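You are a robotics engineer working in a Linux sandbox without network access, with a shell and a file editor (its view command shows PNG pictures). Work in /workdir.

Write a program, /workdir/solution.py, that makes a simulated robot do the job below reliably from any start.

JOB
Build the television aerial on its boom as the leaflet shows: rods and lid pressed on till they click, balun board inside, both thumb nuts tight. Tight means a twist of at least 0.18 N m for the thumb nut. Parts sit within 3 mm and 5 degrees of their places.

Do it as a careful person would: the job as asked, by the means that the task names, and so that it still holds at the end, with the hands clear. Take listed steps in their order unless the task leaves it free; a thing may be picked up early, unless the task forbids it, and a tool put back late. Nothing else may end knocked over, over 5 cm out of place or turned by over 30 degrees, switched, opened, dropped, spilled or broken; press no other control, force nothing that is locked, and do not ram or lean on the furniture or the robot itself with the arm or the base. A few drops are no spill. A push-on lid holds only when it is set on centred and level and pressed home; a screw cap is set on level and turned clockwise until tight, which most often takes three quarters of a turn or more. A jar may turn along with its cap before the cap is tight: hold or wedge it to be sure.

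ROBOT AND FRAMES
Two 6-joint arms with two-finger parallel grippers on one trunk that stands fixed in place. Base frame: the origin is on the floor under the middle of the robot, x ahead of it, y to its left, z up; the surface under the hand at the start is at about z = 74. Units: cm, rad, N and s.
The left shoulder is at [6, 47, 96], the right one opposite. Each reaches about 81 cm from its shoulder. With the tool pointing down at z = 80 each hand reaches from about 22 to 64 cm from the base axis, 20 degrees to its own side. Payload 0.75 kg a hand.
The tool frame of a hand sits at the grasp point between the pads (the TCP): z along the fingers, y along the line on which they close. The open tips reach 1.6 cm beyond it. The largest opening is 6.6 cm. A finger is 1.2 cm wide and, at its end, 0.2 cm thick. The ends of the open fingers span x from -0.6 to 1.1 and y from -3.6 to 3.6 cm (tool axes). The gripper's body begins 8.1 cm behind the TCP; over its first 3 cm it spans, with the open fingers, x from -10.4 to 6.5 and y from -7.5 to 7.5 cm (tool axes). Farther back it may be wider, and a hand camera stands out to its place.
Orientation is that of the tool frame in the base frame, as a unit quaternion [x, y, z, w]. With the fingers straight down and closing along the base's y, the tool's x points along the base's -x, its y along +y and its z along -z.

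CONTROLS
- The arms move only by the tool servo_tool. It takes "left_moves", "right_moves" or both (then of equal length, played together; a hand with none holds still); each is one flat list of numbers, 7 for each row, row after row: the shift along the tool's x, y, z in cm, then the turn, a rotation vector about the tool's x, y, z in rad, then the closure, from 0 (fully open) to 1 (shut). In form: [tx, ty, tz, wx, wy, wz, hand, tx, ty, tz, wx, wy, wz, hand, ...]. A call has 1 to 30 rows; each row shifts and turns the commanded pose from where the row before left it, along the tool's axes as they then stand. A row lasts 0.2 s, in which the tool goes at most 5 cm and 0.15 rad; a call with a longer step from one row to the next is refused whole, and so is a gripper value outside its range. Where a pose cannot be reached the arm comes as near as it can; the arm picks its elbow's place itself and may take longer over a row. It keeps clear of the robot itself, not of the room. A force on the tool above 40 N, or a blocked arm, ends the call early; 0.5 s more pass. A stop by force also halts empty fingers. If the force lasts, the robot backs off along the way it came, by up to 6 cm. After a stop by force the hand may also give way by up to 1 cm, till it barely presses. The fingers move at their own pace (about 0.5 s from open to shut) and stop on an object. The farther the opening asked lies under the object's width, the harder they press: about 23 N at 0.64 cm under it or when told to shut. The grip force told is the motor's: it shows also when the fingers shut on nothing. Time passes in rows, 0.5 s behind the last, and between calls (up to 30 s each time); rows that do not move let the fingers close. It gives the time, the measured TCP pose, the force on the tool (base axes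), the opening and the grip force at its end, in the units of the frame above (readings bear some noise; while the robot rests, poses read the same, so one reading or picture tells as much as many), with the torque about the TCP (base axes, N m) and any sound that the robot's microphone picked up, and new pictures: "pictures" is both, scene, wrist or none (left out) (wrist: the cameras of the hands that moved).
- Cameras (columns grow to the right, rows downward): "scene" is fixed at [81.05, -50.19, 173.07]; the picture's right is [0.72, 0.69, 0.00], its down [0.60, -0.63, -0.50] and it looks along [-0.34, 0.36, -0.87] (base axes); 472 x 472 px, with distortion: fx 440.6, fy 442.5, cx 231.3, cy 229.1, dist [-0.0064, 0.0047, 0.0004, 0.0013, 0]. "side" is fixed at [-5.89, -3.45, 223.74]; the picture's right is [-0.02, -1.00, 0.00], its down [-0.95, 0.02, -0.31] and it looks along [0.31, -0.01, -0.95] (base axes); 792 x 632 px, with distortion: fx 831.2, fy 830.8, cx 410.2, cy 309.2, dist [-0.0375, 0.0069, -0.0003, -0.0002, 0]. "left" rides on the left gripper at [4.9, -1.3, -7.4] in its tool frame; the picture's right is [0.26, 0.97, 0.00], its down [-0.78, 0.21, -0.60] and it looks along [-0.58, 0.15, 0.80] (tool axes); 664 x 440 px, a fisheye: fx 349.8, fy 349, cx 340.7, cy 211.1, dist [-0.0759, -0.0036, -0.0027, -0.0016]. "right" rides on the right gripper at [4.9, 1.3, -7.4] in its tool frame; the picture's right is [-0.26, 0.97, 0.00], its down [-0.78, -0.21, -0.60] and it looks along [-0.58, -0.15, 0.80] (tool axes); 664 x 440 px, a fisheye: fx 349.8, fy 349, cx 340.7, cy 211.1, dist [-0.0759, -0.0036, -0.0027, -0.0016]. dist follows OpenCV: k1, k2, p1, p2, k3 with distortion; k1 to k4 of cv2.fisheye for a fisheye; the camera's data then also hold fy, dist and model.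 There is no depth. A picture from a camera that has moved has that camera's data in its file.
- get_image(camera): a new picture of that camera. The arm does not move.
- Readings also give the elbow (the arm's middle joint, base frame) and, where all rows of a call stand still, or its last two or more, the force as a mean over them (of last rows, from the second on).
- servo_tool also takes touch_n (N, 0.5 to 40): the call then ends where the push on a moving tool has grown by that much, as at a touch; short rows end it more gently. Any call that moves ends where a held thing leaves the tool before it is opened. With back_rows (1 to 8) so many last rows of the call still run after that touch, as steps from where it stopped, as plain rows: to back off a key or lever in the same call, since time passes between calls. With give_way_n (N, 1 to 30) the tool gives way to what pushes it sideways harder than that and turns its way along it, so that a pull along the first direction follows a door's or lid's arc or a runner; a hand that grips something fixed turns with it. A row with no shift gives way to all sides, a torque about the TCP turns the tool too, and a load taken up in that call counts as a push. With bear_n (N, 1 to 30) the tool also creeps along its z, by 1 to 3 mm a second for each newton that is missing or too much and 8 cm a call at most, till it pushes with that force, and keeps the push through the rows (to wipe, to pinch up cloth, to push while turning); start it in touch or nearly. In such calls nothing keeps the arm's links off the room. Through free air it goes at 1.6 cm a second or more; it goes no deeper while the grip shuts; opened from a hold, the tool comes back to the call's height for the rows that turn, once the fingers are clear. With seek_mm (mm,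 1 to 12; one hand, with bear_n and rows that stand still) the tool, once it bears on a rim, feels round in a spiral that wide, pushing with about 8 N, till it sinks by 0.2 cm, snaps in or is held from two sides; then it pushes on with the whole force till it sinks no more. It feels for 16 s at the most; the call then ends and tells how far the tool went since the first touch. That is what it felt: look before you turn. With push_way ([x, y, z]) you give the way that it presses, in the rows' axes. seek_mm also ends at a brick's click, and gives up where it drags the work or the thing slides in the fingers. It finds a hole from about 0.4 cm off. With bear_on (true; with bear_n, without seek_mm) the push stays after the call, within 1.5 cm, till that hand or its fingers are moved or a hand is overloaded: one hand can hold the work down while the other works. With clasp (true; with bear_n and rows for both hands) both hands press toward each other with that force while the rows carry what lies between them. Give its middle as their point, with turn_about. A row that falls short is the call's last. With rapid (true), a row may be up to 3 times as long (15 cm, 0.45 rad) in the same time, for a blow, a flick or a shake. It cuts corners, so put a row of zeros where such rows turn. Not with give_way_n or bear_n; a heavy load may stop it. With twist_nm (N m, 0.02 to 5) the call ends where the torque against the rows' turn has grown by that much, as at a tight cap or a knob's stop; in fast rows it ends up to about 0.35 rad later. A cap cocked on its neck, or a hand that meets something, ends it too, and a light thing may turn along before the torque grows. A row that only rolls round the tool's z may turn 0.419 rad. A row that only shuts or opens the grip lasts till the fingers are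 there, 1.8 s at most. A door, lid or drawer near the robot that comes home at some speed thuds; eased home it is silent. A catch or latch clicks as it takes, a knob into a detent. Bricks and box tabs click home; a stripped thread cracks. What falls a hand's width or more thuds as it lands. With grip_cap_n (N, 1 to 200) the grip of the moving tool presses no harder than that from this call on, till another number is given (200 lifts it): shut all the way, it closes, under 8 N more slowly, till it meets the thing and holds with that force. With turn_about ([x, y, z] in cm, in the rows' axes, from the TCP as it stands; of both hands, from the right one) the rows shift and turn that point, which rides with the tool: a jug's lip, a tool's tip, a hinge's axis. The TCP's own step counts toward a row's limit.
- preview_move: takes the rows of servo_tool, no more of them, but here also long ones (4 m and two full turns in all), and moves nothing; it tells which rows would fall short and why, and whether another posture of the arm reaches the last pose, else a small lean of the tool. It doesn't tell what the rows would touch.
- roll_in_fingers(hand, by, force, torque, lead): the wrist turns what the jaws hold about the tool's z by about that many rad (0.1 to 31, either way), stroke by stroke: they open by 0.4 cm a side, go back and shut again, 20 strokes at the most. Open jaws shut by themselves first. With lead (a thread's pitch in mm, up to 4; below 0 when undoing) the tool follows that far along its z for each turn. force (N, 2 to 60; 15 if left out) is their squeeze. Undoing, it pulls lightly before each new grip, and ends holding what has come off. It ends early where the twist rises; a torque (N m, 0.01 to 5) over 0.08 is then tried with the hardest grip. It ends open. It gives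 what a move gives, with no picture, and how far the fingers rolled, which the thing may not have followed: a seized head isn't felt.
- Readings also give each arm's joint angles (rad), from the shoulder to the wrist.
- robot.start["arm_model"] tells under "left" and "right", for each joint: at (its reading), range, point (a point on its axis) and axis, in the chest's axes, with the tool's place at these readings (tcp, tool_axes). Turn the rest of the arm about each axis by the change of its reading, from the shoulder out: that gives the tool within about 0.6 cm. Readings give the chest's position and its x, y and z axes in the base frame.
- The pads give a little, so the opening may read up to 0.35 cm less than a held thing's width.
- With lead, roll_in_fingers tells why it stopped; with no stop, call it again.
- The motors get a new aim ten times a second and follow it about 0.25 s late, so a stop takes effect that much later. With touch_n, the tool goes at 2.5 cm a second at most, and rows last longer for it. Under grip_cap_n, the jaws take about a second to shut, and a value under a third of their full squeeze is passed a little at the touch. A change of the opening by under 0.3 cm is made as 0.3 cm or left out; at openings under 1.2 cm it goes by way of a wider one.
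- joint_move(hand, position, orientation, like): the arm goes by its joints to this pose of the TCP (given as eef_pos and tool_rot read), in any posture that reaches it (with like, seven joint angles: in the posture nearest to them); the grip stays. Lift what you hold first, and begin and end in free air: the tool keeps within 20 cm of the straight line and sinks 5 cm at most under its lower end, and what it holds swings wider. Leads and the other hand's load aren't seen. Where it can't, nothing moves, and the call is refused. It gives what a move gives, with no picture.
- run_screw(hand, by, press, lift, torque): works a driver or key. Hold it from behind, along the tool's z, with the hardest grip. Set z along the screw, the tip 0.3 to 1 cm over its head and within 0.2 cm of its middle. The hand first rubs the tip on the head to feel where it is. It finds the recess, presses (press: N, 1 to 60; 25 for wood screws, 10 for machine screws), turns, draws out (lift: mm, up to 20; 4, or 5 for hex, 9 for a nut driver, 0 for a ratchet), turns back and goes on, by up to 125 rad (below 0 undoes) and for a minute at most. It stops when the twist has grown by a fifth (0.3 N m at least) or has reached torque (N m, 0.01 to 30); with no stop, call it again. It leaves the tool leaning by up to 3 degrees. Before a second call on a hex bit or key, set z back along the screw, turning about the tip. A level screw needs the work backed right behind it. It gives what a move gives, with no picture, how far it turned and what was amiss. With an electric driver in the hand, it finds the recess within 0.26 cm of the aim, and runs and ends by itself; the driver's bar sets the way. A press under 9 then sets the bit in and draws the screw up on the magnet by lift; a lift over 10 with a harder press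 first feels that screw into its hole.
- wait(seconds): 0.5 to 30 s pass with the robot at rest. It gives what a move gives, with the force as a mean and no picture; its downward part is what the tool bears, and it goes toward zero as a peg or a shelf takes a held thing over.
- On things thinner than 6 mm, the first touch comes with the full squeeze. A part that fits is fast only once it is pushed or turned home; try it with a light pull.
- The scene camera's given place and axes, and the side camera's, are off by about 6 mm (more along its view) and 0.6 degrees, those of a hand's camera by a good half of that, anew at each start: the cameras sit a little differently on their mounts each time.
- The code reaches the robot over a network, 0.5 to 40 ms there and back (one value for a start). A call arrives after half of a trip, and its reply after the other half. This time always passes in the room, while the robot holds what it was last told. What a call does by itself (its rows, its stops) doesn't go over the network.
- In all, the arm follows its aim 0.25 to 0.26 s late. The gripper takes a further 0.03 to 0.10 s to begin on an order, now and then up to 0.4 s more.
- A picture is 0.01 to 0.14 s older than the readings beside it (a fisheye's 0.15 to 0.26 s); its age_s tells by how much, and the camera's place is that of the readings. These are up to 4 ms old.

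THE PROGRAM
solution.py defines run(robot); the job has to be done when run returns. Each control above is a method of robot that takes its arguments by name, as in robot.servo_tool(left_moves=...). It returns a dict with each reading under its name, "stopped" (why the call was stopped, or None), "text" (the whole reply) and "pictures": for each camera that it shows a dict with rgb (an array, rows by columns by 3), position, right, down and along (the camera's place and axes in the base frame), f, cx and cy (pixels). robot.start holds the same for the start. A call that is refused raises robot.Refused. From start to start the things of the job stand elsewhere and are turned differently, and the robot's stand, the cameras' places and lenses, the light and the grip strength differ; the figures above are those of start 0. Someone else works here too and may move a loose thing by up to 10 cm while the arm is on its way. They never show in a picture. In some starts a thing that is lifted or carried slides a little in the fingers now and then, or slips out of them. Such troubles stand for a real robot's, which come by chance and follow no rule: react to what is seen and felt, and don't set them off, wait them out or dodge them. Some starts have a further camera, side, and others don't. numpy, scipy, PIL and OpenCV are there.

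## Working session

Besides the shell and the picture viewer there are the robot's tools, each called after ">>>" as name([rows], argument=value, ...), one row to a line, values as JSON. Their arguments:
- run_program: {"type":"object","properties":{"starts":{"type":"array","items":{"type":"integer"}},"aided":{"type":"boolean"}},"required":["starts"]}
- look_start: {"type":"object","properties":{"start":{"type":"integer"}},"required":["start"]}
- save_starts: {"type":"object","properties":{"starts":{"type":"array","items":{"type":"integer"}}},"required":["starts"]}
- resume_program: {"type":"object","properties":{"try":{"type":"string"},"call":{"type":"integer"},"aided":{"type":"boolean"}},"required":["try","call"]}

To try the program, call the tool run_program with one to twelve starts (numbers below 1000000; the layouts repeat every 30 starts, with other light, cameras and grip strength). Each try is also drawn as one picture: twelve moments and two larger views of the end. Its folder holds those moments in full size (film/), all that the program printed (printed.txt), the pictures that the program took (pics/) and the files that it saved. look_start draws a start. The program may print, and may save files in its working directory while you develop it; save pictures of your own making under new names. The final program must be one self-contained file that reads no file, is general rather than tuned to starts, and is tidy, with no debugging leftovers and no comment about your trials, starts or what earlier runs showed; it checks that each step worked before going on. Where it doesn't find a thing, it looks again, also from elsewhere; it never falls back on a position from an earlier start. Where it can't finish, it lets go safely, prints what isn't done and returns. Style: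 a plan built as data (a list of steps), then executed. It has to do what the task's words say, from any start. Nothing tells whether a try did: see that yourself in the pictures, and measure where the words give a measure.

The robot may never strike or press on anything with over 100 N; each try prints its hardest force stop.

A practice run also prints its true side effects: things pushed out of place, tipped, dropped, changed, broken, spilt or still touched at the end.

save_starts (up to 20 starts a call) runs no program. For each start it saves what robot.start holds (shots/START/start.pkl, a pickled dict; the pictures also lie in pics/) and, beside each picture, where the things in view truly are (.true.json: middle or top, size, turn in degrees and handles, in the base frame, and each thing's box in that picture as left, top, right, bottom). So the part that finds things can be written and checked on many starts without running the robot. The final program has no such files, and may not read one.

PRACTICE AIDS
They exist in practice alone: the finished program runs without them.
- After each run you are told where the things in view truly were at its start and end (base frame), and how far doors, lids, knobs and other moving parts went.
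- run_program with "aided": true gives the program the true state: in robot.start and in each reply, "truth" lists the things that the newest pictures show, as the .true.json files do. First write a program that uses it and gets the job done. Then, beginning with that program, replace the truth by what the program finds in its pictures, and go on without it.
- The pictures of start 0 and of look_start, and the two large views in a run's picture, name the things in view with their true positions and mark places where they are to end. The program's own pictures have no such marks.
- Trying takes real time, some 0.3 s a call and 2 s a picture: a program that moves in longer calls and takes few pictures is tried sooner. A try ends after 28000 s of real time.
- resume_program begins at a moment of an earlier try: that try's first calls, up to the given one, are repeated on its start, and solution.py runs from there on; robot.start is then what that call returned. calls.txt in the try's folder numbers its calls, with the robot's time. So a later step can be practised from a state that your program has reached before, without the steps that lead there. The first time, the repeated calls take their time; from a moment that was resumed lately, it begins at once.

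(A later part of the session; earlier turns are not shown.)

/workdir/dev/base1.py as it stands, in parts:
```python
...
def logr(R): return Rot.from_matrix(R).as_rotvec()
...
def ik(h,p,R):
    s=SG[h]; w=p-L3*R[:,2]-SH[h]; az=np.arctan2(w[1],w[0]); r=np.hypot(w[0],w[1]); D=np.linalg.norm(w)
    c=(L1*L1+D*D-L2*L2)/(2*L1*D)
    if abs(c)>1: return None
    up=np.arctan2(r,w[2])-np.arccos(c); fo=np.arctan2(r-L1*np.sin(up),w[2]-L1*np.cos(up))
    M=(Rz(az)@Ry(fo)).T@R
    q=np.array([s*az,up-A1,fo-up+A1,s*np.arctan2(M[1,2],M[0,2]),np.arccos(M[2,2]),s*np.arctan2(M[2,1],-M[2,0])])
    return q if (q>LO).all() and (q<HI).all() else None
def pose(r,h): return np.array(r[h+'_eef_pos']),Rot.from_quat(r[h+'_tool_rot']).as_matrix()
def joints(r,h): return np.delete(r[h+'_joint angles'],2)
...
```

```bash
cd /workdir; cat > /tmp/t.py <<'E'
exec(open('/workdir/dev/base1.py').read())
import glob
L=pickle.load(open(sorted(glob.glob('/workdir/runs/*/log.pkl'))[-1],'rb')); h='left'
for i,e in enumerate(L[1:],1):
    p,R=e['cmd'][h]; pm,Rm=pose(e['r'],h); qc=ik(h,p,R); q=joints(e['r'],h)
    if e['tag'] in('a','creep','step'):
        if e['tag']!='step' or i%2: print(e['tag'],e['r']['t'],(p-[40,20,92]).round(1),(pm-p).round(2),((q-qc)*1000).round(0).astype(int))
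    elif 'target' in e: print(e['tag'],(pm-e['target'][0]).round(2),((q-ik(h,*e['target']))*1000).round(0).astype(int),((q-qc)*1000).round(0).astype(int))
    else: print(e['tag'],p[2],(pm-[40,39,0]).round(2),np.degrees(logr(Rm@R.T)).round(1),((q-qc)*1000).round(0).astype(int),e['r'].get('left_mean force',e['r']['left_ft_force']),e['r']['left_wrist_torque'])
E
python3 /tmp/t.py
```

```text
a 2.4 [0. 0. 0.] [ 0.01 -0.2   0.5 ] [ 1 -6 -9  7  7  1]
creep 4.1 [0. 0. 0.] [ 0.   -0.18  0.47] [ 1 -4 -9  7  7  1]
creep 5.8 [0. 0. 0.] [-0.03 -0.15  0.42] [ 1 -4 -9  7  7  1]
creep 7.6 [0. 0. 0.] [-0.04 -0.14  0.39] [ 1 -4 -7  7  7  1]
creep 9.3 [0. 0. 0.] [-0.04 -0.12  0.36] [ 1 -4 -7  7  7  1]
step 10.8 [0.4 0.  0. ] [-0.47 -0.12  0.04] [ 7 -7  8  7  2  3]
step 12.2 [0.8 0.  0. ] [-0.46 -0.12  0.07] [ 5 -7  7  7  3  1]
step 13.7 [1.2 0.  0. ] [-0.49 -0.14  0.  ] [ 6 -6 10  7  0  2]
step 15.2 [1.2 0.  0. ] [-0.19 -0.17  0.06] [ 2  1 -4  7  5  0]
step 16.9 [0.8 0.  0. ] [ 0.05 -0.02 -0.24] [-4 11 -7  7  5 -6]
step 18.3 [0.4 0.  0. ] [ 0.17  0.05 -0.56] [ -5  19 -11   7   5  -7]
step 19.8 [0. 0. 0.] [ 0.18  0.07 -0.52] [ -6  19 -10   7   5  -8]
step 21.3 [-0.4  0.   0. ] [ 0.18  0.22 -0.51] [-10  16  -6   7   3 -10]
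step 22.8 [-0.8  0.   0. ] [ 0.16  0.15 -0.53] [-9 17 -6  7  2 -8]
step 24.2 [-1.2  0.   0. ] [ 0.2   0.09 -0.55] [ -8  20 -11   7   4  -8]
step 25.7 [0.  0.2 0. ] [-0.47 -0.17  0.12] [ 6 -7  6  7  2  4]
step 27.2 [0.  0.6 0. ] [-0.25 -0.36  0.11] [ 7  2 -6  7  6  3]
step 28.6 [0. 1. 0.] [-0.15 -0.39 -0.08] [  5  10 -10   9   5   3]
step 30.1 [0.  1.4 0. ] [-0.23 -0.33 -0.48] [ 6 15 -7  9  4  4]
step 31.6 [0. 1. 0.] [-0.26  0.11 -0.46] [-2  8  4  9  1 -4]
step 33.0 [0.  0.6 0. ] [-0.18  0.25 -0.21] [-6  0  8  9  3 -6]
step 34.5 [0.  0.2 0. ] [-0.12  0.25  0.21] [-7 -7  5  9  5 -8]
step 36.0 [ 0.  -0.2  0. ] [-0.14  0.33  0.1 ] [-7 -8  8  9  1 -8]
step 37.5 [ 0.  -0.6  0. ] [-0.03  0.25  0.09] [-8 -4  3  9  4 -7]
step 38.9 [ 0. -1.  0.] [-0.19  0.29  0.14] [-5 -8  9  9  3 -5]
step 40.5 [ 0.  -1.4  0. ] [-0.11  0.35  0.01] [-8 -8 10  9  1 -8]
step 42.0 [0.  0.  0.4] [-0.17 -0.31 -0.63] [ 4 20 -7  9  3  3]
step 43.5 [0.  0.  0.8] [-0.31 -0.18 -0.82] [ 4 19  1  9  1  3]
step 44.9 [0.  0.  1.2] [-0.46 -0.06 -0.95] [ 4 18  7  9  0  1]
step 46.4 [0.  0.  1.2] [-0.42 -0.08 -0.77] [ 4 16  3  9  5  1]
step 47.9 [0.  0.  0.8] [-0.26 -0.17 -0.34] [ 4 12 -4  9  8  1]
step 49.4 [0.  0.  0.4] [-0.1  -0.29 -0.01] [  3   6 -10   9   6   1]
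step 50.8 [0. 0. 0.] [-0.08 -0.29  0.17] [ 3  1 -9  9  3  1]
step 52.3 [ 0.   0.  -0.4] [-0.01 -0.33  0.47] [  3  -4 -12   9   9   1]
step 53.8 [ 0.   0.  -0.8] [-0.05 -0.3   0.59] [  3  -7 -10   9   8   1]
step 55.2 [ 0.   0.  -1.2] [-0.06 -0.27  0.52] [ 3 -7 -8  9  4  1]
t0 [ 0.1   0.03 -0.49] [ -7  13  -6  11   2 -12] [ -7  13  -6  11   2 -12]
t1 [ 0.05  0.12 -0.13] [-5  6 -6  4  7 -5] [-11  18  -7  14   4 -16]
t2 [-0.   -0.02  0.09] [ 2  1 -4 -1  5  7] [-8 18 -9 13  8 -9]
t3 [-0.04 -0.1   0.06] [ 2  1 -4 -1  0  7] [ -6  17 -11   9   6   0]
t4 [-0.07 -0.08 -0.  ] [ 2  1 -1 -1  0  7] [-3 16 -8  9  5  7]
t5 [-0.15 -0.09  0.01] [  2   1  -1   4   2 -12] [ 0 15 -7 11  5 -2]
t0 [-0.14 -0.28 -0.23] [ 1  9 -6 14  6 -6] [ 1  9 -6 14  6 -6]
t1 [-0.14  0.01 -0.25] [ 1  6 -2 -1  4 -6] [  3  15  -6  14  10 -11]
t2 [ 0.04 -0.1  -0.06] [ 1  2  0  4 -4 -4] [  4  16  -4  18   8 -13]
t3 [ 0.02  0.11 -0.07] [-1  1  1 -7 -4  1] [  3  17  -4  11   4 -11]
t4 [-0.04 -0.03 -0.02] [-1  1  1  6 -2  1] [ 2 16 -1 18  3 -9]
t5 [-0.11  0.14 -0.07] [-1 -1  1 -5  4  1] [ 2 13  2 13  5 -6]
t0 [ 0.07 -0.21 -0.29] [ -2  14  -6  13  -5 -11] [ -2  14  -6  13  -5 -11]
t1 [0.06 0.07 0.12] [-1  0 -3 -1  5  0] [-3 13 -9 11  1 -9]
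t2 [-0.02  0.05  0.09] [ 1  0 -1 -3  5  3] [-4 10 -9  8  5 -7]
t3 [ 0.02 -0.02  0.11] [ 1  0 -1 -3  0  3] [ -3   8 -10   4   5   0]
t4 [ 0.01 -0.01  0.06] [ 1 -2  1 -3 -3  3] [-1  3 -7  1  1  4]
t5 [-0.18 -0.04 -0.01] [ 1 -2  4  9 -3 -9] [ 0  1 -3 10 -2 -3]
t0 [-0.49 -0.16  0.07] [ 6 -8  9 10  0 -8] [ 6 -8  9 10  0 -8]
t1 [ 0.01 -0.   -0.05] [-3  2 -3  9  1 -3] [ 3 -7  7 19  1 -9]
t2 [0.19 0.12 0.07] [-5  4 -8 -2  5  4] [-2 -5  1 16  3 -5]
t3 [0.23 0.16 0.09] [-5  4 -8 -5  7  4] [-6 -2 -6 11 11  0]
t4 [ 0.23 -0.06 -0.09] [-1  4 -3 -5 -9  4] [-6  1 -6  4 -2  6]
t5 [-0.03 -0.09 -0.17] [ 1  4 -1  5 -2 -3] [-5  3 -5  9 -5  3]
t0 [-0.18 -0.24 -0.55] [ 4 15 -5  7  3  2] [ 4 15 -5  7  3  2]
t1 [-0.    0.   -0.07] [ -4   3  -3  10   1 -12] [ 1 17 -5 14  3 -9]
t2 [-0.01  0.02 -0.03] [ -4   1  -1  10   1 -12] [ -2  17  -3  22   4 -19]
t3 [0.13 0.24 0.02] [-4  0 -1 -5  1  4] [ -5  16  -2  16   4 -14]
t4 [0.09 0.11 0.03] [-1  0 -1 -7 -2  9] [-6 14  0  8  0 -4]
t5 [ 0.01 -0.01  0.06] [-1  0  0  2 -2  4] [-7 12  3 11 -5  0]
t0 [-0.05  0.13 -0.03] [-5 -3  5  7 -6 -7] [-5 -3  5  7 -6 -7]
t1 [0.06 0.17 0.09] [-5  1 -2  0  5 -4] [-9 -5  8  7 -2 -8]
t2 [-0.02 -0.03  0.09] [ 0  3 -6  0  5  0] [-8 -5  4  7  2 -7]
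t3 [ 0.07 -0.11  0.07] [ 0  3 -6  0 -1  0] [-7 -3 -1  7  3 -7]
t4 [ 0.12 -0.16  0.03] [ 0  3 -4  0 -8  0] [-6 -3 -3  7 -5 -5]
t5 [ 0.06 -0.08 -0.01] [ 0  3 -4  0 -2  0] [-6 -3 -5  7 -6 -3]
pre 78.49999999999999 [ 0.41 -0.6  78.79] [-1.  -0.2  0. ] [  6   1 -18  24   9 -15] [0.61, -0.44, 0.85] [0.02, 0.01, 0.07]
press 77.5 [ 0.3  -0.59 77.83] [-1.  -0.2 -0. ] [  5  -2 -15  26  10 -15] [1.0, -0.27, 1.48] [0.05, 0.06, 0.04]
press 77.0 [ 0.31 -0.56 77.31] [-0.9 -0.2  0.1] [  5   0 -14  26  11 -15] [0.37, -0.35, 1.58] [0.05, 0.03, 0.01]
press 76.5 [ 0.23 -0.56 76.81] [-1.  -0.2  0.1] [  5  -3 -10  26   7 -15] [0.34, -0.09, 1.6] [0.0, 0.03, 0.0]
press 76.0 [ 0.18 -0.53 76.44] [-1.  -0.2  0.2] [  5  -8  -9  28   9 -15] [0.26, 0.87, 5.67] [0.04, 0.12, -0.02]
press 75.0 [ 0.27 -0.78 76.44] [-1.1 -0.6 -0. ] [ 10 -37  -7  31  31 -16] [-10.56, 3.93, 34.3] [-0.02, 0.05, -0.01]
press 74.0 [ 0.26 -0.74 76.44] [-0.8 -1.5  0.9] [ 15 -73   7  14  37  19] [-14.55, -0.26, 36.58] [0.0, 0.0, 0.03]
press 73.0 [ 0.14 -0.75 76.44] [-0.8 -1.3 -0.5] [  15 -103    9   16   71   -4] [-19.9, 4.07, 45.22] [0.0, -0.06, 0.05]
press 72.0 [ 0.14 -0.75 76.43] [-0.8 -1.6 -0.3] [  17 -135   20   12   88   -1] [-1.7, 0.5, 3.5] [0.03, 0.0, 0.02]
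press 71.0 [ 0.13 -0.72 76.44] [-0.9 -2.2  0.6] [  17 -169   32   10   99   17] [-1.7, -0.2, 0.5] [0.0, -0.05, 0.06]
press 73.0 [ 0.08 -0.72 76.42] [-0.8 -1.8 -0.6] [  17 -108   21   12   54   -6] [-1.1, 0.6, 4.7] [0.0, -0.01, 0.03]
press 75.0 [ 0.12 -0.72 76.41] [-0.3 -0.5 -0.6] [ 17 -39  -5   9  33  -1] [-15.3, -0.03, 33.62] [0.04, 0.06, 0.02]
press 77.0 [-0.02 -0.11 76.62] [-0.1  0.2 -0.1] [ 3 14 -3  5 -7 -4] [2.49, -0.81, -2.53] [-0.02, -0.01, 0.06]
press 78.5 [-0.18 -0.08 77.99] [ 0.   0.5 -0.1] [ 1 15  0  5 -5 -4] [1.32, -0.5, -2.6] [-0.01, -0.07, -0.02]
touch 78.5 [ 0.29 -0.15 76.42] [-0.2 -0.7 -0.2] [  3  60   0   2 -73  -4] [1.3, -0.2, 1.8] [0.01, -0.05, -0.02]
after 78.5 [ 0.29 -0.15 76.43] [-0.2 -0.8 -0.2] [  3  60   0   2 -73  -4] [2.16, -1.02, 1.07] [0.01, 0.05, 0.02]
bear 78.5 [ 0.32 -0.14 76.4 ] [-0.3 -1.1 -0.3] [  3  59   3   2 -81  -4] [-6.32, 0.9, 20.65] [0.03, 0.32, -0.01]
after 78.5 [ 0.32 -0.14 76.4 ] [-0.3 -1.1 -0.3] [  3  59   3   2 -83  -4] [-7.13, 1.19, 22.19] [-0.01, 0.19, -0.02]
after 78.5 [-0.18 -0.05 76.96] [ 0.   0.5 -0.2] [  3  45   0   2 -36  -4] [2.5, -1.2, -2.5] [-0.01, -0.03, 0.07]
after 78.5 [-0.34 -0.03 78.86] [ 0.1  0.7 -0.2] [ 3 -9  0  2 22 -4] [1.9, -0.7, -2.7] [0.01, -0.03, 0.03]
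```

```bash
cd /workdir && ls -la . src dev runs && cat src/a_geom.py
```

```text
.:
total 100
drwxr-xr-x  8 agent agent  4096 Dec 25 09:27 .
drwxr-xr-x 22 root  root   4096 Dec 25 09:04 ..
-rw-r--r--  1 agent agent   539 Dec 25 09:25 crops.py
drwxr-xr-x  2 agent agent  4096 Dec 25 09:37 dev
-rw-r--r--  1 agent agent  1067 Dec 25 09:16 mont.py
drwxr-xr-x  2 agent agent  4096 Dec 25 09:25 pics
drwxr-xr-x  6 agent agent  4096 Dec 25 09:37 runs
drwxr-xr-x 32 agent agent  4096 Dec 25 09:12 shots
-rw-r--r--  1 agent agent  5611 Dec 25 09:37 solution.py
drwxr-xr-x  2 agent agent  4096 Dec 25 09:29 src
drwxr-xr-x  3 agent agent  4096 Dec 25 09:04 start0
-rw-r--r--  1 agent agent   703 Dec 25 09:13 survey.py
-rw-r--r--  1 agent agent 39811 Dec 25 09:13 survey.txt
-rw-r--r--  1 agent agent    54 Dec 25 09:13 survey2.py

dev:
total 72
drwxr-xr-x 2 agent agent 4096 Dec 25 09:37 .
drwxr-xr-x 8 agent agent 4096 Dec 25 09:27 ..
-rw-r--r-- 1 agent agent 1835 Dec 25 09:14 base0.py
-rw-r--r-- 1 agent agent 4215 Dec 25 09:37 base1.py
-rw-r--r-- 1 agent agent 9032 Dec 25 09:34 cams0.pkl
-rw-r--r-- 1 agent agent 1063 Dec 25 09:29 col0.py
-rw-r--r-- 1 agent agent 1585 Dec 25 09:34 dim.pkl
-rw-r--r-- 1 agent agent 2405 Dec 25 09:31 dims.py
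-rw-r--r-- 1 agent agent 1396 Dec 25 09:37 exp1.py
-rw-r--r-- 1 agent agent  729 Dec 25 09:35 kin0.py
-rw-r--r-- 1 agent agent 3292 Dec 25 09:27 models0.py
-rw-r--r-- 1 agent agent 1059 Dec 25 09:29 pre.py
-rw-r--r-- 1 agent agent 1617 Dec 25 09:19 tour.py
-rw-r--r-- 1 agent agent 1928 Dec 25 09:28 vis0.py
-rw-r--r-- 1 agent agent 2047 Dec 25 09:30 world0.py

runs:
total 24
drwxr-xr-x 6 agent agent 4096 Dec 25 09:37 .
drwxr-xr-x 8 agent agent 4096 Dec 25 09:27 ..
drwxr-xr-x 3 agent agent 4096 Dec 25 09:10 002_start1
drwxr-xr-x 4 agent agent 4096 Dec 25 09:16 004_start0
drwxr-xr-x 4 agent agent 4096 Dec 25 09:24 005_start0
drwxr-xr-x 4 agent agent 4096 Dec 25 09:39 006_start0

src:
total 36
drwxr-xr-x 2 agent agent 4096 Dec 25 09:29 .
drwxr-xr-x 8 agent agent 4096 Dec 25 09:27 ..
-rw-r--r-- 1 agent agent 2122 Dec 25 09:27 a_geom.py
-rw-r--r-- 1 agent agent 5217 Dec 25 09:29 b_shape.py
-rw-r--r-- 1 agent agent 4846 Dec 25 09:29 d_view.py
-rw-r--r-- 1 agent agent 4917 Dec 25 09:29 e_fit.py
import itertools
import re
from collections import namedtuple

import cv2
import numpy as np
from scipy.spatial import ConvexHull
from scipy.spatial.transform import Rotation

# Units are cm, rad and N. A pose is a 4 x 4 matrix.

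# ------------------------------------------------------------------ geometry

X, Y, Z = np.eye(3)
DEG = np.pi / 180


def unit(v):
    v = np.asarray(v, float)
    return v / np.maximum(np.linalg.norm(v, axis=-1, keepdims=True), 1e-12)


def norm(v):
    return float(np.linalg.norm(v))


def rot(w):
    return cv2.Rodrigues(np.asarray(w, float))[0]


def rotvec(R):
    return Rotation.from_matrix(R).as_rotvec()


def pose(p=(0, 0, 0), R=None):
    T = np.eye(4)
    T[:3, 3] = p
    if R is not None:
        T[:3, :3] = R
    return T


def turn(w):
    return pose(R=rot(w))


def frame(p, y, z):
    """The pose at p with this z axis, and its y axis as near to y as can be."""
    z = unit(z)
    x = unit(np.cross(y, z))
    return pose(p, np.column_stack([x, np.cross(z, x), z]))


def inv(T):
    return pose(-T[:3, :3].T @ T[:3, 3], T[:3, :3].T)


def carry(T, points):
    return np.asarray(points, float) @ T[:3, :3].T + T[:3, 3]


def shifted(T, d):
    return pose(T[:3, 3] + d, T[:3, :3])


def exp6(d):
    return pose(d[:3], rot(d[3:]))


def log6(T):
    return np.concatenate([T[:3, 3], rotvec(T[:3, :3])])


def gap(A, B):
    """Distance and angle between two poses."""
    d = log6(inv(A) @ B)
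    return norm(d[:3]), norm(d[3:])


def blend(A, B, t):
    return A @ exp6(t * log6(inv(A) @ B))


def angle(a, b):
    return float(np.arccos(np.clip(unit(a) @ unit(b), -1, 1)))


def twist_jacobian(points):
    """How points move under a small shift and turn of their frame: (n, 3, 6)."""
    J = np.zeros((len(points), 3, 6))
    J[:, :, :3] = np.eye(3)
    for k in range(3):
        J[:, :, 3 + k] = np.cross(np.eye(3)[k], points)
    return J


def adjoint(T):
    """Takes a small motion in T's frame to the frame that T is given in."""
    A = np.zeros((6, 6))
    A[:3, :3] = A[3:, 3:] = T[:3, :3]
    A[:3, 3:] = np.cross(T[:3, 3], T[:3, :3].T).T
    return A
```

```bash
cd /workdir && cat src/b_shape.py src/d_view.py src/e_fit.py
```

```text
# -------------------------------------------------------------------- shapes

Piece = namedtuple('Piece', 'corners colour step hole')


def solid(corners, colour, step=0.25, hole=False):
    return Piece(np.array(corners, float), colour, step, hole)


def box(x, y, z, colour, step=0.25):
    """Each side is a pair of limits, or a length centred on zero."""
    sides = [s if np.ndim(s) else (-s / 2, s / 2) for s in (x, y, z)]
    return solid(list(itertools.product(*sides)), colour, step)


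def cylinder(a, b, radius, colour, step=0.4, sides=16, hole=False):
    axis = unit(np.subtract(b, a))
    T = frame(a, X if abs(axis[0]) < 0.9 else Y, axis)
    t = np.arange(sides) * 2 * np.pi / sides
    ring = radius * (np.outer(np.cos(t), T[:3, 0]) + np.outer(np.sin(t), T[:3, 1]))
    return solid(np.vstack([ring + a, ring + b]), colour, step, hole)


def bore(centre, radius, out=Z):
    """The mouth of a round hole, drawn as a dark disc on its face."""
    return cylinder(np.add(centre, -0.05 * out), np.add(centre, 0.01 * out), radius, 'hole', hole=True)


class Shape:
    """A union of convex pieces, with points sampled on its edges and faces."""

    def __init__(self, pieces):
        self.pieces = pieces
        planes, edges, faces = [], [], []
        for k, piece in enumerate(pieces):
            hull = ConvexHull(piece.corners)
            planes.append(hull.equations[np.unique(hull.equations.round(3) + 0.0, axis=0, return_index=True)[1]])
            edges += self.edge_samples(hull, piece, k)
            faces += self.face_samples(hull, piece, k)
        self.planes = np.vstack(planes)
        self.first = np.cumsum([0] + [len(p) for p in planes[:-1]])
        self.colours = np.array([COLOURS.index(p.colour) for p in pieces])
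        self.corners = np.vstack([p.corners for p in pieces])
        self.centre = (self.corners.min(0) + self.corners.max(0)) / 2
        self.radius = np.linalg.norm(self.corners - self.centre, axis=1).max()
        edges, faces = np.array(edges), np.array(faces)
        p, n1, n2, own = edges[:, :3], edges[:, 6:9], edges[:, 9:12], edges[:, 12].astype(int)
        disc = np.array([piece.hole for piece in pieces])[own]
        seam = (self.depths(p + 0.04 * n1 - 0.02 * n2).min(1) < 0) | (self.depths(p + 0.04 * n2 - 0.02 * n1).min(1) < 0)
        edges = edges[np.where(disc, self.depths(p).min(1) > -0.01, ~seam)]
        faces = faces[self.depths(faces[:, :3] + 0.03 * faces[:, 3:6]).min(1) > 0]
        self.edge, self.tangent, self.side1, self.side2 = np.split(edges[:, :12], 4, axis=1)
        self.edge_colour = self.colours[edges[:, 12].astype(int)]
        self.spacing = edges[:, 13]
        self.sharp = (self.side1 * self.side2).sum(1) < 0.5
        self.face, self.normal = faces[:, :3], faces[:, 3:6]
        self.face_colour = self.colours[faces[:, 6].astype(int)]

    @staticmethod
    def edge_samples(hull, piece, k):
        rows = []
        for f, (corners, neighbours) in enumerate(zip(hull.simplices, hull.neighbors)):
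            for i, g in enumerate(neighbours):
                n1, n2 = hull.equations[[f, g], :3]
                if g > f and n1 @ n2 < 0.9999:
                    a, b = piece.corners[np.delete(corners, i)]
                    n = max(1, round(norm(b - a) / piece.step))
                    rows += [np.r_[a + (b - a) * (j + 0.5) / n, unit(b - a), n1, n2, k, norm(b - a) / n]
                             for j in range(n)]
        return rows

    @staticmethod
    def face_samples(hull, piece, k):
        a, b, c = piece.corners[hull.simplices].transpose(1, 0, 2)
        area = np.cumsum(np.linalg.norm(np.cross(b - a, c - a), axis=1) / 2)
        i = np.arange(max(2, int(area[-1] / (1.5 * piece.step) ** 2))) + 0.5
        t = np.searchsorted(area, i / len(i) * area[-1])
        u, v = np.sqrt(i * 0.7549 % 1)[:, None], (i * 0.5698 % 1)[:, None]
        p = a[t] + u * (b[t] - a[t]) + u * v * (c[t] - b[t])
        return list(np.column_stack([p, hull.equations[t, :3], np.full(len(t), k)]))

    def depths(self, points):
        """How far each point lies outside each piece (negative inside)."""
        return np.maximum.reduceat(points @ self.planes[:, :3].T + self.planes[:, 3], self.first, axis=1)

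    def hides(self, eye, points, grow=0.0):
        """Which of the lines from the eye to the points pass through the shape."""
        start = self.planes[:, :3] @ eye + self.planes[:, 3] - grow
        slope = (points - eye) @ self.planes[:, :3].T
        slope[np.abs(slope) < 1e-9] = 1e-9
        t = -start / slope
        enter = np.maximum.reduceat(np.where(slope < 0, t, 0.0), self.first, axis=1)
        leave = np.minimum.reduceat(np.where(slope > 0, t, 1.0), self.first, axis=1)
        return (np.maximum(enter, 0) < np.minimum(leave, 1)).any(1)

    def outline(self, eye):
        """The edge points in sight from the eye, and which of them lie on a piece's rim."""
        look = eye - self.edge
        f1, f2 = (look * self.side1).sum(1) > 0, (look * self.side2).sum(1) > 0
        index = np.flatnonzero((f1 != f2) | (f1 & f2 & self.sharp))
        index = index[~self.hides(eye, self.edge[index] + 0.03 * unit(look[index]), -0.004)]
        return index, (f1 != f2)[index]


# ------------------------------------------------------------------ pictures


def sample(image, uv):
    """The image's values at these (fractional) pixels."""
    flat = np.asarray(uv, np.float32).reshape(-1, 2)
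    padded = np.zeros((-(-max(len(flat), 1) // 256) * 256, 2), np.float32)
    padded[:len(flat)] = flat
    values = cv2.remap(image, padded.reshape(-1, 256, 2), None, cv2.INTER_LINEAR, borderMode=cv2.BORDER_REPLICATE)
    return values.reshape(len(padded), -1)[:len(flat)].reshape(np.shape(uv)[:-1] + image.shape[2:])


def ramp(x, a, b):
    return np.clip((x - a) / (b - a), 0, 1)


class View:
    """A picture with its lens, its usable pixels and how well each pixel suits each colour."""

    def __init__(self, picture):
        self.rgb = np.asarray(picture['rgb'])
        self.read = frame(picture['position'], picture['down'], picture['along'])
        self.focal = np.array([picture['f'], picture.get('fy', picture['f'])], float)
        self.centre = np.array([picture['cx'], picture['cy']], float)
        self.dist = np.array(picture.get('dist', np.zeros(5)), float)
        self.fisheye = picture.get('model') == 'fisheye'
        self.tone = cv2.GaussianBlur(np.log(self.rgb.astype(np.float32) + 25), (0, 0), 0.6)
        self.clear = np.zeros(self.rgb.shape[:2], np.uint8)
        self.clear[4:-4, 4:-4] = 1
        if self.fisheye:
            v, u = np.indices(self.clear.shape)
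            self.clear[np.hypot(u - self.centre[0], v - self.centre[1]) > 0.92 * self.focal[0]] = 0
        self.suits = colour_maps(self.rgb)

    def pixels(self, p):
        """Where points given in the camera's frame fall."""
        k, r = self.dist, np.hypot(p[..., 0], p[..., 1]) + 1e-9
        if self.fisheye:
            t = np.minimum(np.arctan2(r, p[..., 2]), 1.4)
            bent = t * (1 + np.polyval(np.r_[k[::-1], 0], t * t))
        else:
            t = np.minimum(r / np.maximum(p[..., 2], 1e-3), 1.5)
            bent = t * (1 + k[0] * t ** 2 + k[1] * t ** 4)
        return p[..., :2] * (bent / r)[..., None] * self.focal + self.centre

    def pixel_jacobian(self, p):
        here = self.pixels(p)
        return np.stack([(self.pixels(p + 1e-3 * axis) - here) / 1e-3 for axis in np.eye(3)], axis=-1)

    def rays(self, uv):
        K = np.array([[self.focal[0], 0, self.centre[0]], [0, self.focal[1], self.centre[1]], [0, 0, 1]])
        undistort = cv2.fisheye.undistortPoints if self.fisheye else cv2.undistortPoints
        flat = undistort(np.asarray(uv, float).reshape(-1, 1, 2), K, self.dist)[:, 0]
        return unit(np.column_stack([flat, np.ones(len(flat))]))

    def index(self, uv):
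        h, w = self.clear.shape
        return np.clip(uv[..., 1] + 0.5, 0, h - 1).astype(int), np.clip(uv[..., 0] + 0.5, 0, w - 1).astype(int)

    def usable(self, uv):
        return self.clear[self.index(uv)] > 0

    def cover(self, shape, T, margin=3):
        """Takes what the shape (at T in the camera's frame) hides out of the usable pixels."""
        mask = np.zeros_like(self.clear)
        for piece in shape.pieces:
            a, b = np.triu_indices(len(piece.corners))
            t = np.linspace(0, 1, 7)[:, None, None]
            p = carry(T, (piece.corners[a] * t + piece.corners[b] * (1 - t)).reshape(-1, 3))
            p = p[p[:, 2] > 0.3]
            if len(p) > 2:
                cv2.fillConvexPoly(mask, cv2.convexHull(self.pixels(p).round().astype(np.int32)), 1)
        self.clear[cv2.dilate(mask, np.ones((2 * margin + 1,) * 2, np.uint8)) > 0] = 0

    def edges_across(self, uv, normal, reach, colour, rim, most=4):
        """The likeliest edges on a short line across each point: their offsets and strengths."""
        steps = np.arange(-reach - 3, reach + 4)
        line = uv[:, None] + steps[:, None] * normal[:, None]
        side = 1.5 * (normal[:, ::-1] * [1, -1])[:, None]
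        left, middle, right = (sample(self.tone, line + s * side) for s in (-1, 0, 1))
        tone = (left + middle + right) / 3
        across = np.linalg.norm(tone[:, 2:] - tone[:, :-2], axis=2)
        slant = np.linalg.norm(left - right, axis=2)[:, 1:-1]
        a, b, c = across[:, 1:-3], across[:, 2:-2], across[:, 3:-1]
        strength = ramp(b, 0.03, 0.25) ** 0.7 * ramp(slant[:, 2:-2] / (b + 1e-6), 1.2, 0.5) * ((b > a) & (b >= c))
        offset = steps[3:-3] + np.clip(0.5 * (a - c) / np.minimum(a - 2 * b + c, -1e-6), -0.5, 0.5)
        rows, columns = self.index(line)
        suits = self.suits[colour[:, None], rows, columns]
        inside, outside = suits[:, 1:-5], suits[:, 5:-1]
        strength *= (0.15 + 0.85 * inside) * np.where(rim[:, None], 1 - 0.5 * outside, 0.5)
        strength *= self.clear[rows, columns][:, 3:-3]
        best = np.argsort(-strength, axis=1)[:, :most]
        return np.take_along_axis(offset, best, 1), np.take_along_axis(strength, best, 1)


# ------------------------------------------------- fitting shapes to pictures


class Belief:
    """A pose that pictures may correct; spread is its doubt along and about its own axes."""

    def __init__(self, T, spread=None):
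        self.T = self.prior = T
        self.info = None
        if spread is not None:
            self.info = np.diag(np.asarray(spread, float) ** -2) if np.ndim(spread) == 1 else np.linalg.inv(spread)


Sight = namedtuple('Sight', 'view camera shape body')


def spread(cm, degrees):
    return np.r_[np.ones(3) * cm, np.ones(3) * degrees * DEG]


def relative(sight):
    return inv(sight.camera.T) @ sight.body.T


def in_sight(sight, points, others):
    """Which points (camera frame) are in the picture and behind neither fingers nor other things."""
    clear = sight.view.usable(sight.view.pixels(points))
    for other in others:
        if other.view is sight.view and other is not sight and clear.any():
            back = inv(relative(other))
            eye, p = back[:3, 3], carry(back, points)
            along = p - eye
            t = np.clip((along @ (other.shape.centre - eye)) / (along * along).sum(1), 0, 1)
            near = clear & (np.linalg.norm(eye + t[:, None] * along - other.shape.centre, axis=1) < other.shape.radius)
            if near.any():
                clear[near] = ~other.shape.hides(eye, p[near] - 0.15 * unit(along[near]), 0.03)
    return clear


def edge_points(sight, others):
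    """The shape's visible edge points: camera frame place, pixel, outward normal in the picture."""
    shape, view, T = sight.shape, sight.view, relative(sight)
    index, rim = shape.outline(inv(T)[:3, 3])
    p = carry(T, shape.edge[index])
    keep = in_sight(sight, p, others)
    index, rim, p = index[keep], rim[keep], p[keep]
    uv, J = view.pixels(p), view.pixel_jacobian(p)
    along = np.einsum('nij,nj->ni', J, shape.tangent[index] @ T[:3, :3].T)
    out = np.einsum('nij,nj->ni', J, (shape.side1[index] + shape.side2[index]) @ T[:3, :3].T)
    normal = unit(along[:, ::-1] * [1, -1])
    normal *= np.where((normal * out).sum(1) < 0, -1, 1)[:, None]
    weight = np.clip(np.linalg.norm(along, axis=1) * shape.spacing[index] / 6, 0, 1.5)
    return index, rim, p, uv, normal, np.einsum('ni,nij->nj', normal, J), weight


def fit(sights, reaches=(8, 4, 3), covers=()):
    """Moves the beliefs till the shapes' edges lie on edges of the pictures.

    Gives each sight's share of supported edge points and their number, and leaves on each belief the
    covariance that remains."""
    free = []
    for belief in [b for s in sights for b in (s.camera, s.body)]:
        if belief.info is not None and not any(belief is b for b in free):
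            free.append(belief)
    slot = {id(b): slice(6 * k, 6 * k + 6) for k, b in enumerate(free)}
    size, everything = 6 * len(free), list(sights) + list(covers)
    for reach in reaches:
        rows, offsets, strengths, weights, owner = [], [], [], [], []
        for k, sight in enumerate(sights):
            index, rim, p, uv, normal, slope, weight = edge_points(sight, everything)
            J = np.zeros((len(p), size))
            if id(sight.camera) in slot:
                J[:, slot[id(sight.camera)]] = -np.hstack([slope, np.cross(p, slope)])
            if id(sight.body) in slot:
                local = slope @ relative(sight)[:3, :3]
                J[:, slot[id(sight.body)]] = np.hstack([local, np.cross(sight.shape.edge[index], local)])
            offset, strength = sight.view.edges_across(uv, normal, reach, sight.shape.edge_colour[index], rim)
            rows.append(J), offsets.append(offset), strengths.append(strength)
            weights.append(weight), owner.append(np.full(len(p), k))
        J, offset, strength, weight, owner = map(np.concatenate, (rows, offsets, strengths, weights, owner))
        prior, pull = np.zeros((size, size)), np.zeros(size)
        for b in free:
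            prior[slot[id(b)], slot[id(b)]] = b.info
            pull[slot[id(b)]] = b.info @ log6(inv(b.T) @ b.prior)
        step = np.zeros(size)
        for sigma in np.geomspace(0.6 * reach, max(0.7, 0.15 * reach), 8):
            share = strength * np.exp(-0.5 * ((offset - (J @ step)[:, None]) / sigma) ** 2)
            share /= share.sum(1, keepdims=True) + 0.08
            trust = weight * 0.25 / max(sigma, 1.0) ** 2
            H = J.T @ (J * (trust * share.sum(1))[:, None]) + prior
            step = np.linalg.solve(H, J.T @ (trust * (share * offset).sum(1)) + pull)
        for b in free:
            b.T = b.T @ exp6(step[slot[id(b)]])
    covariance = np.linalg.inv(H)
    for b in free:
        b.covariance = covariance[slot[id(b)], slot[id(b)]]
    hit = (strength * (np.abs(offset - (J @ step)[:, None]) < 1.3)).max(1) > 0.15
    total = np.bincount(owner, weight, len(sights))
    return np.bincount(owner, weight * hit, len(sights)) / np.maximum(total, 1e-6), total
```

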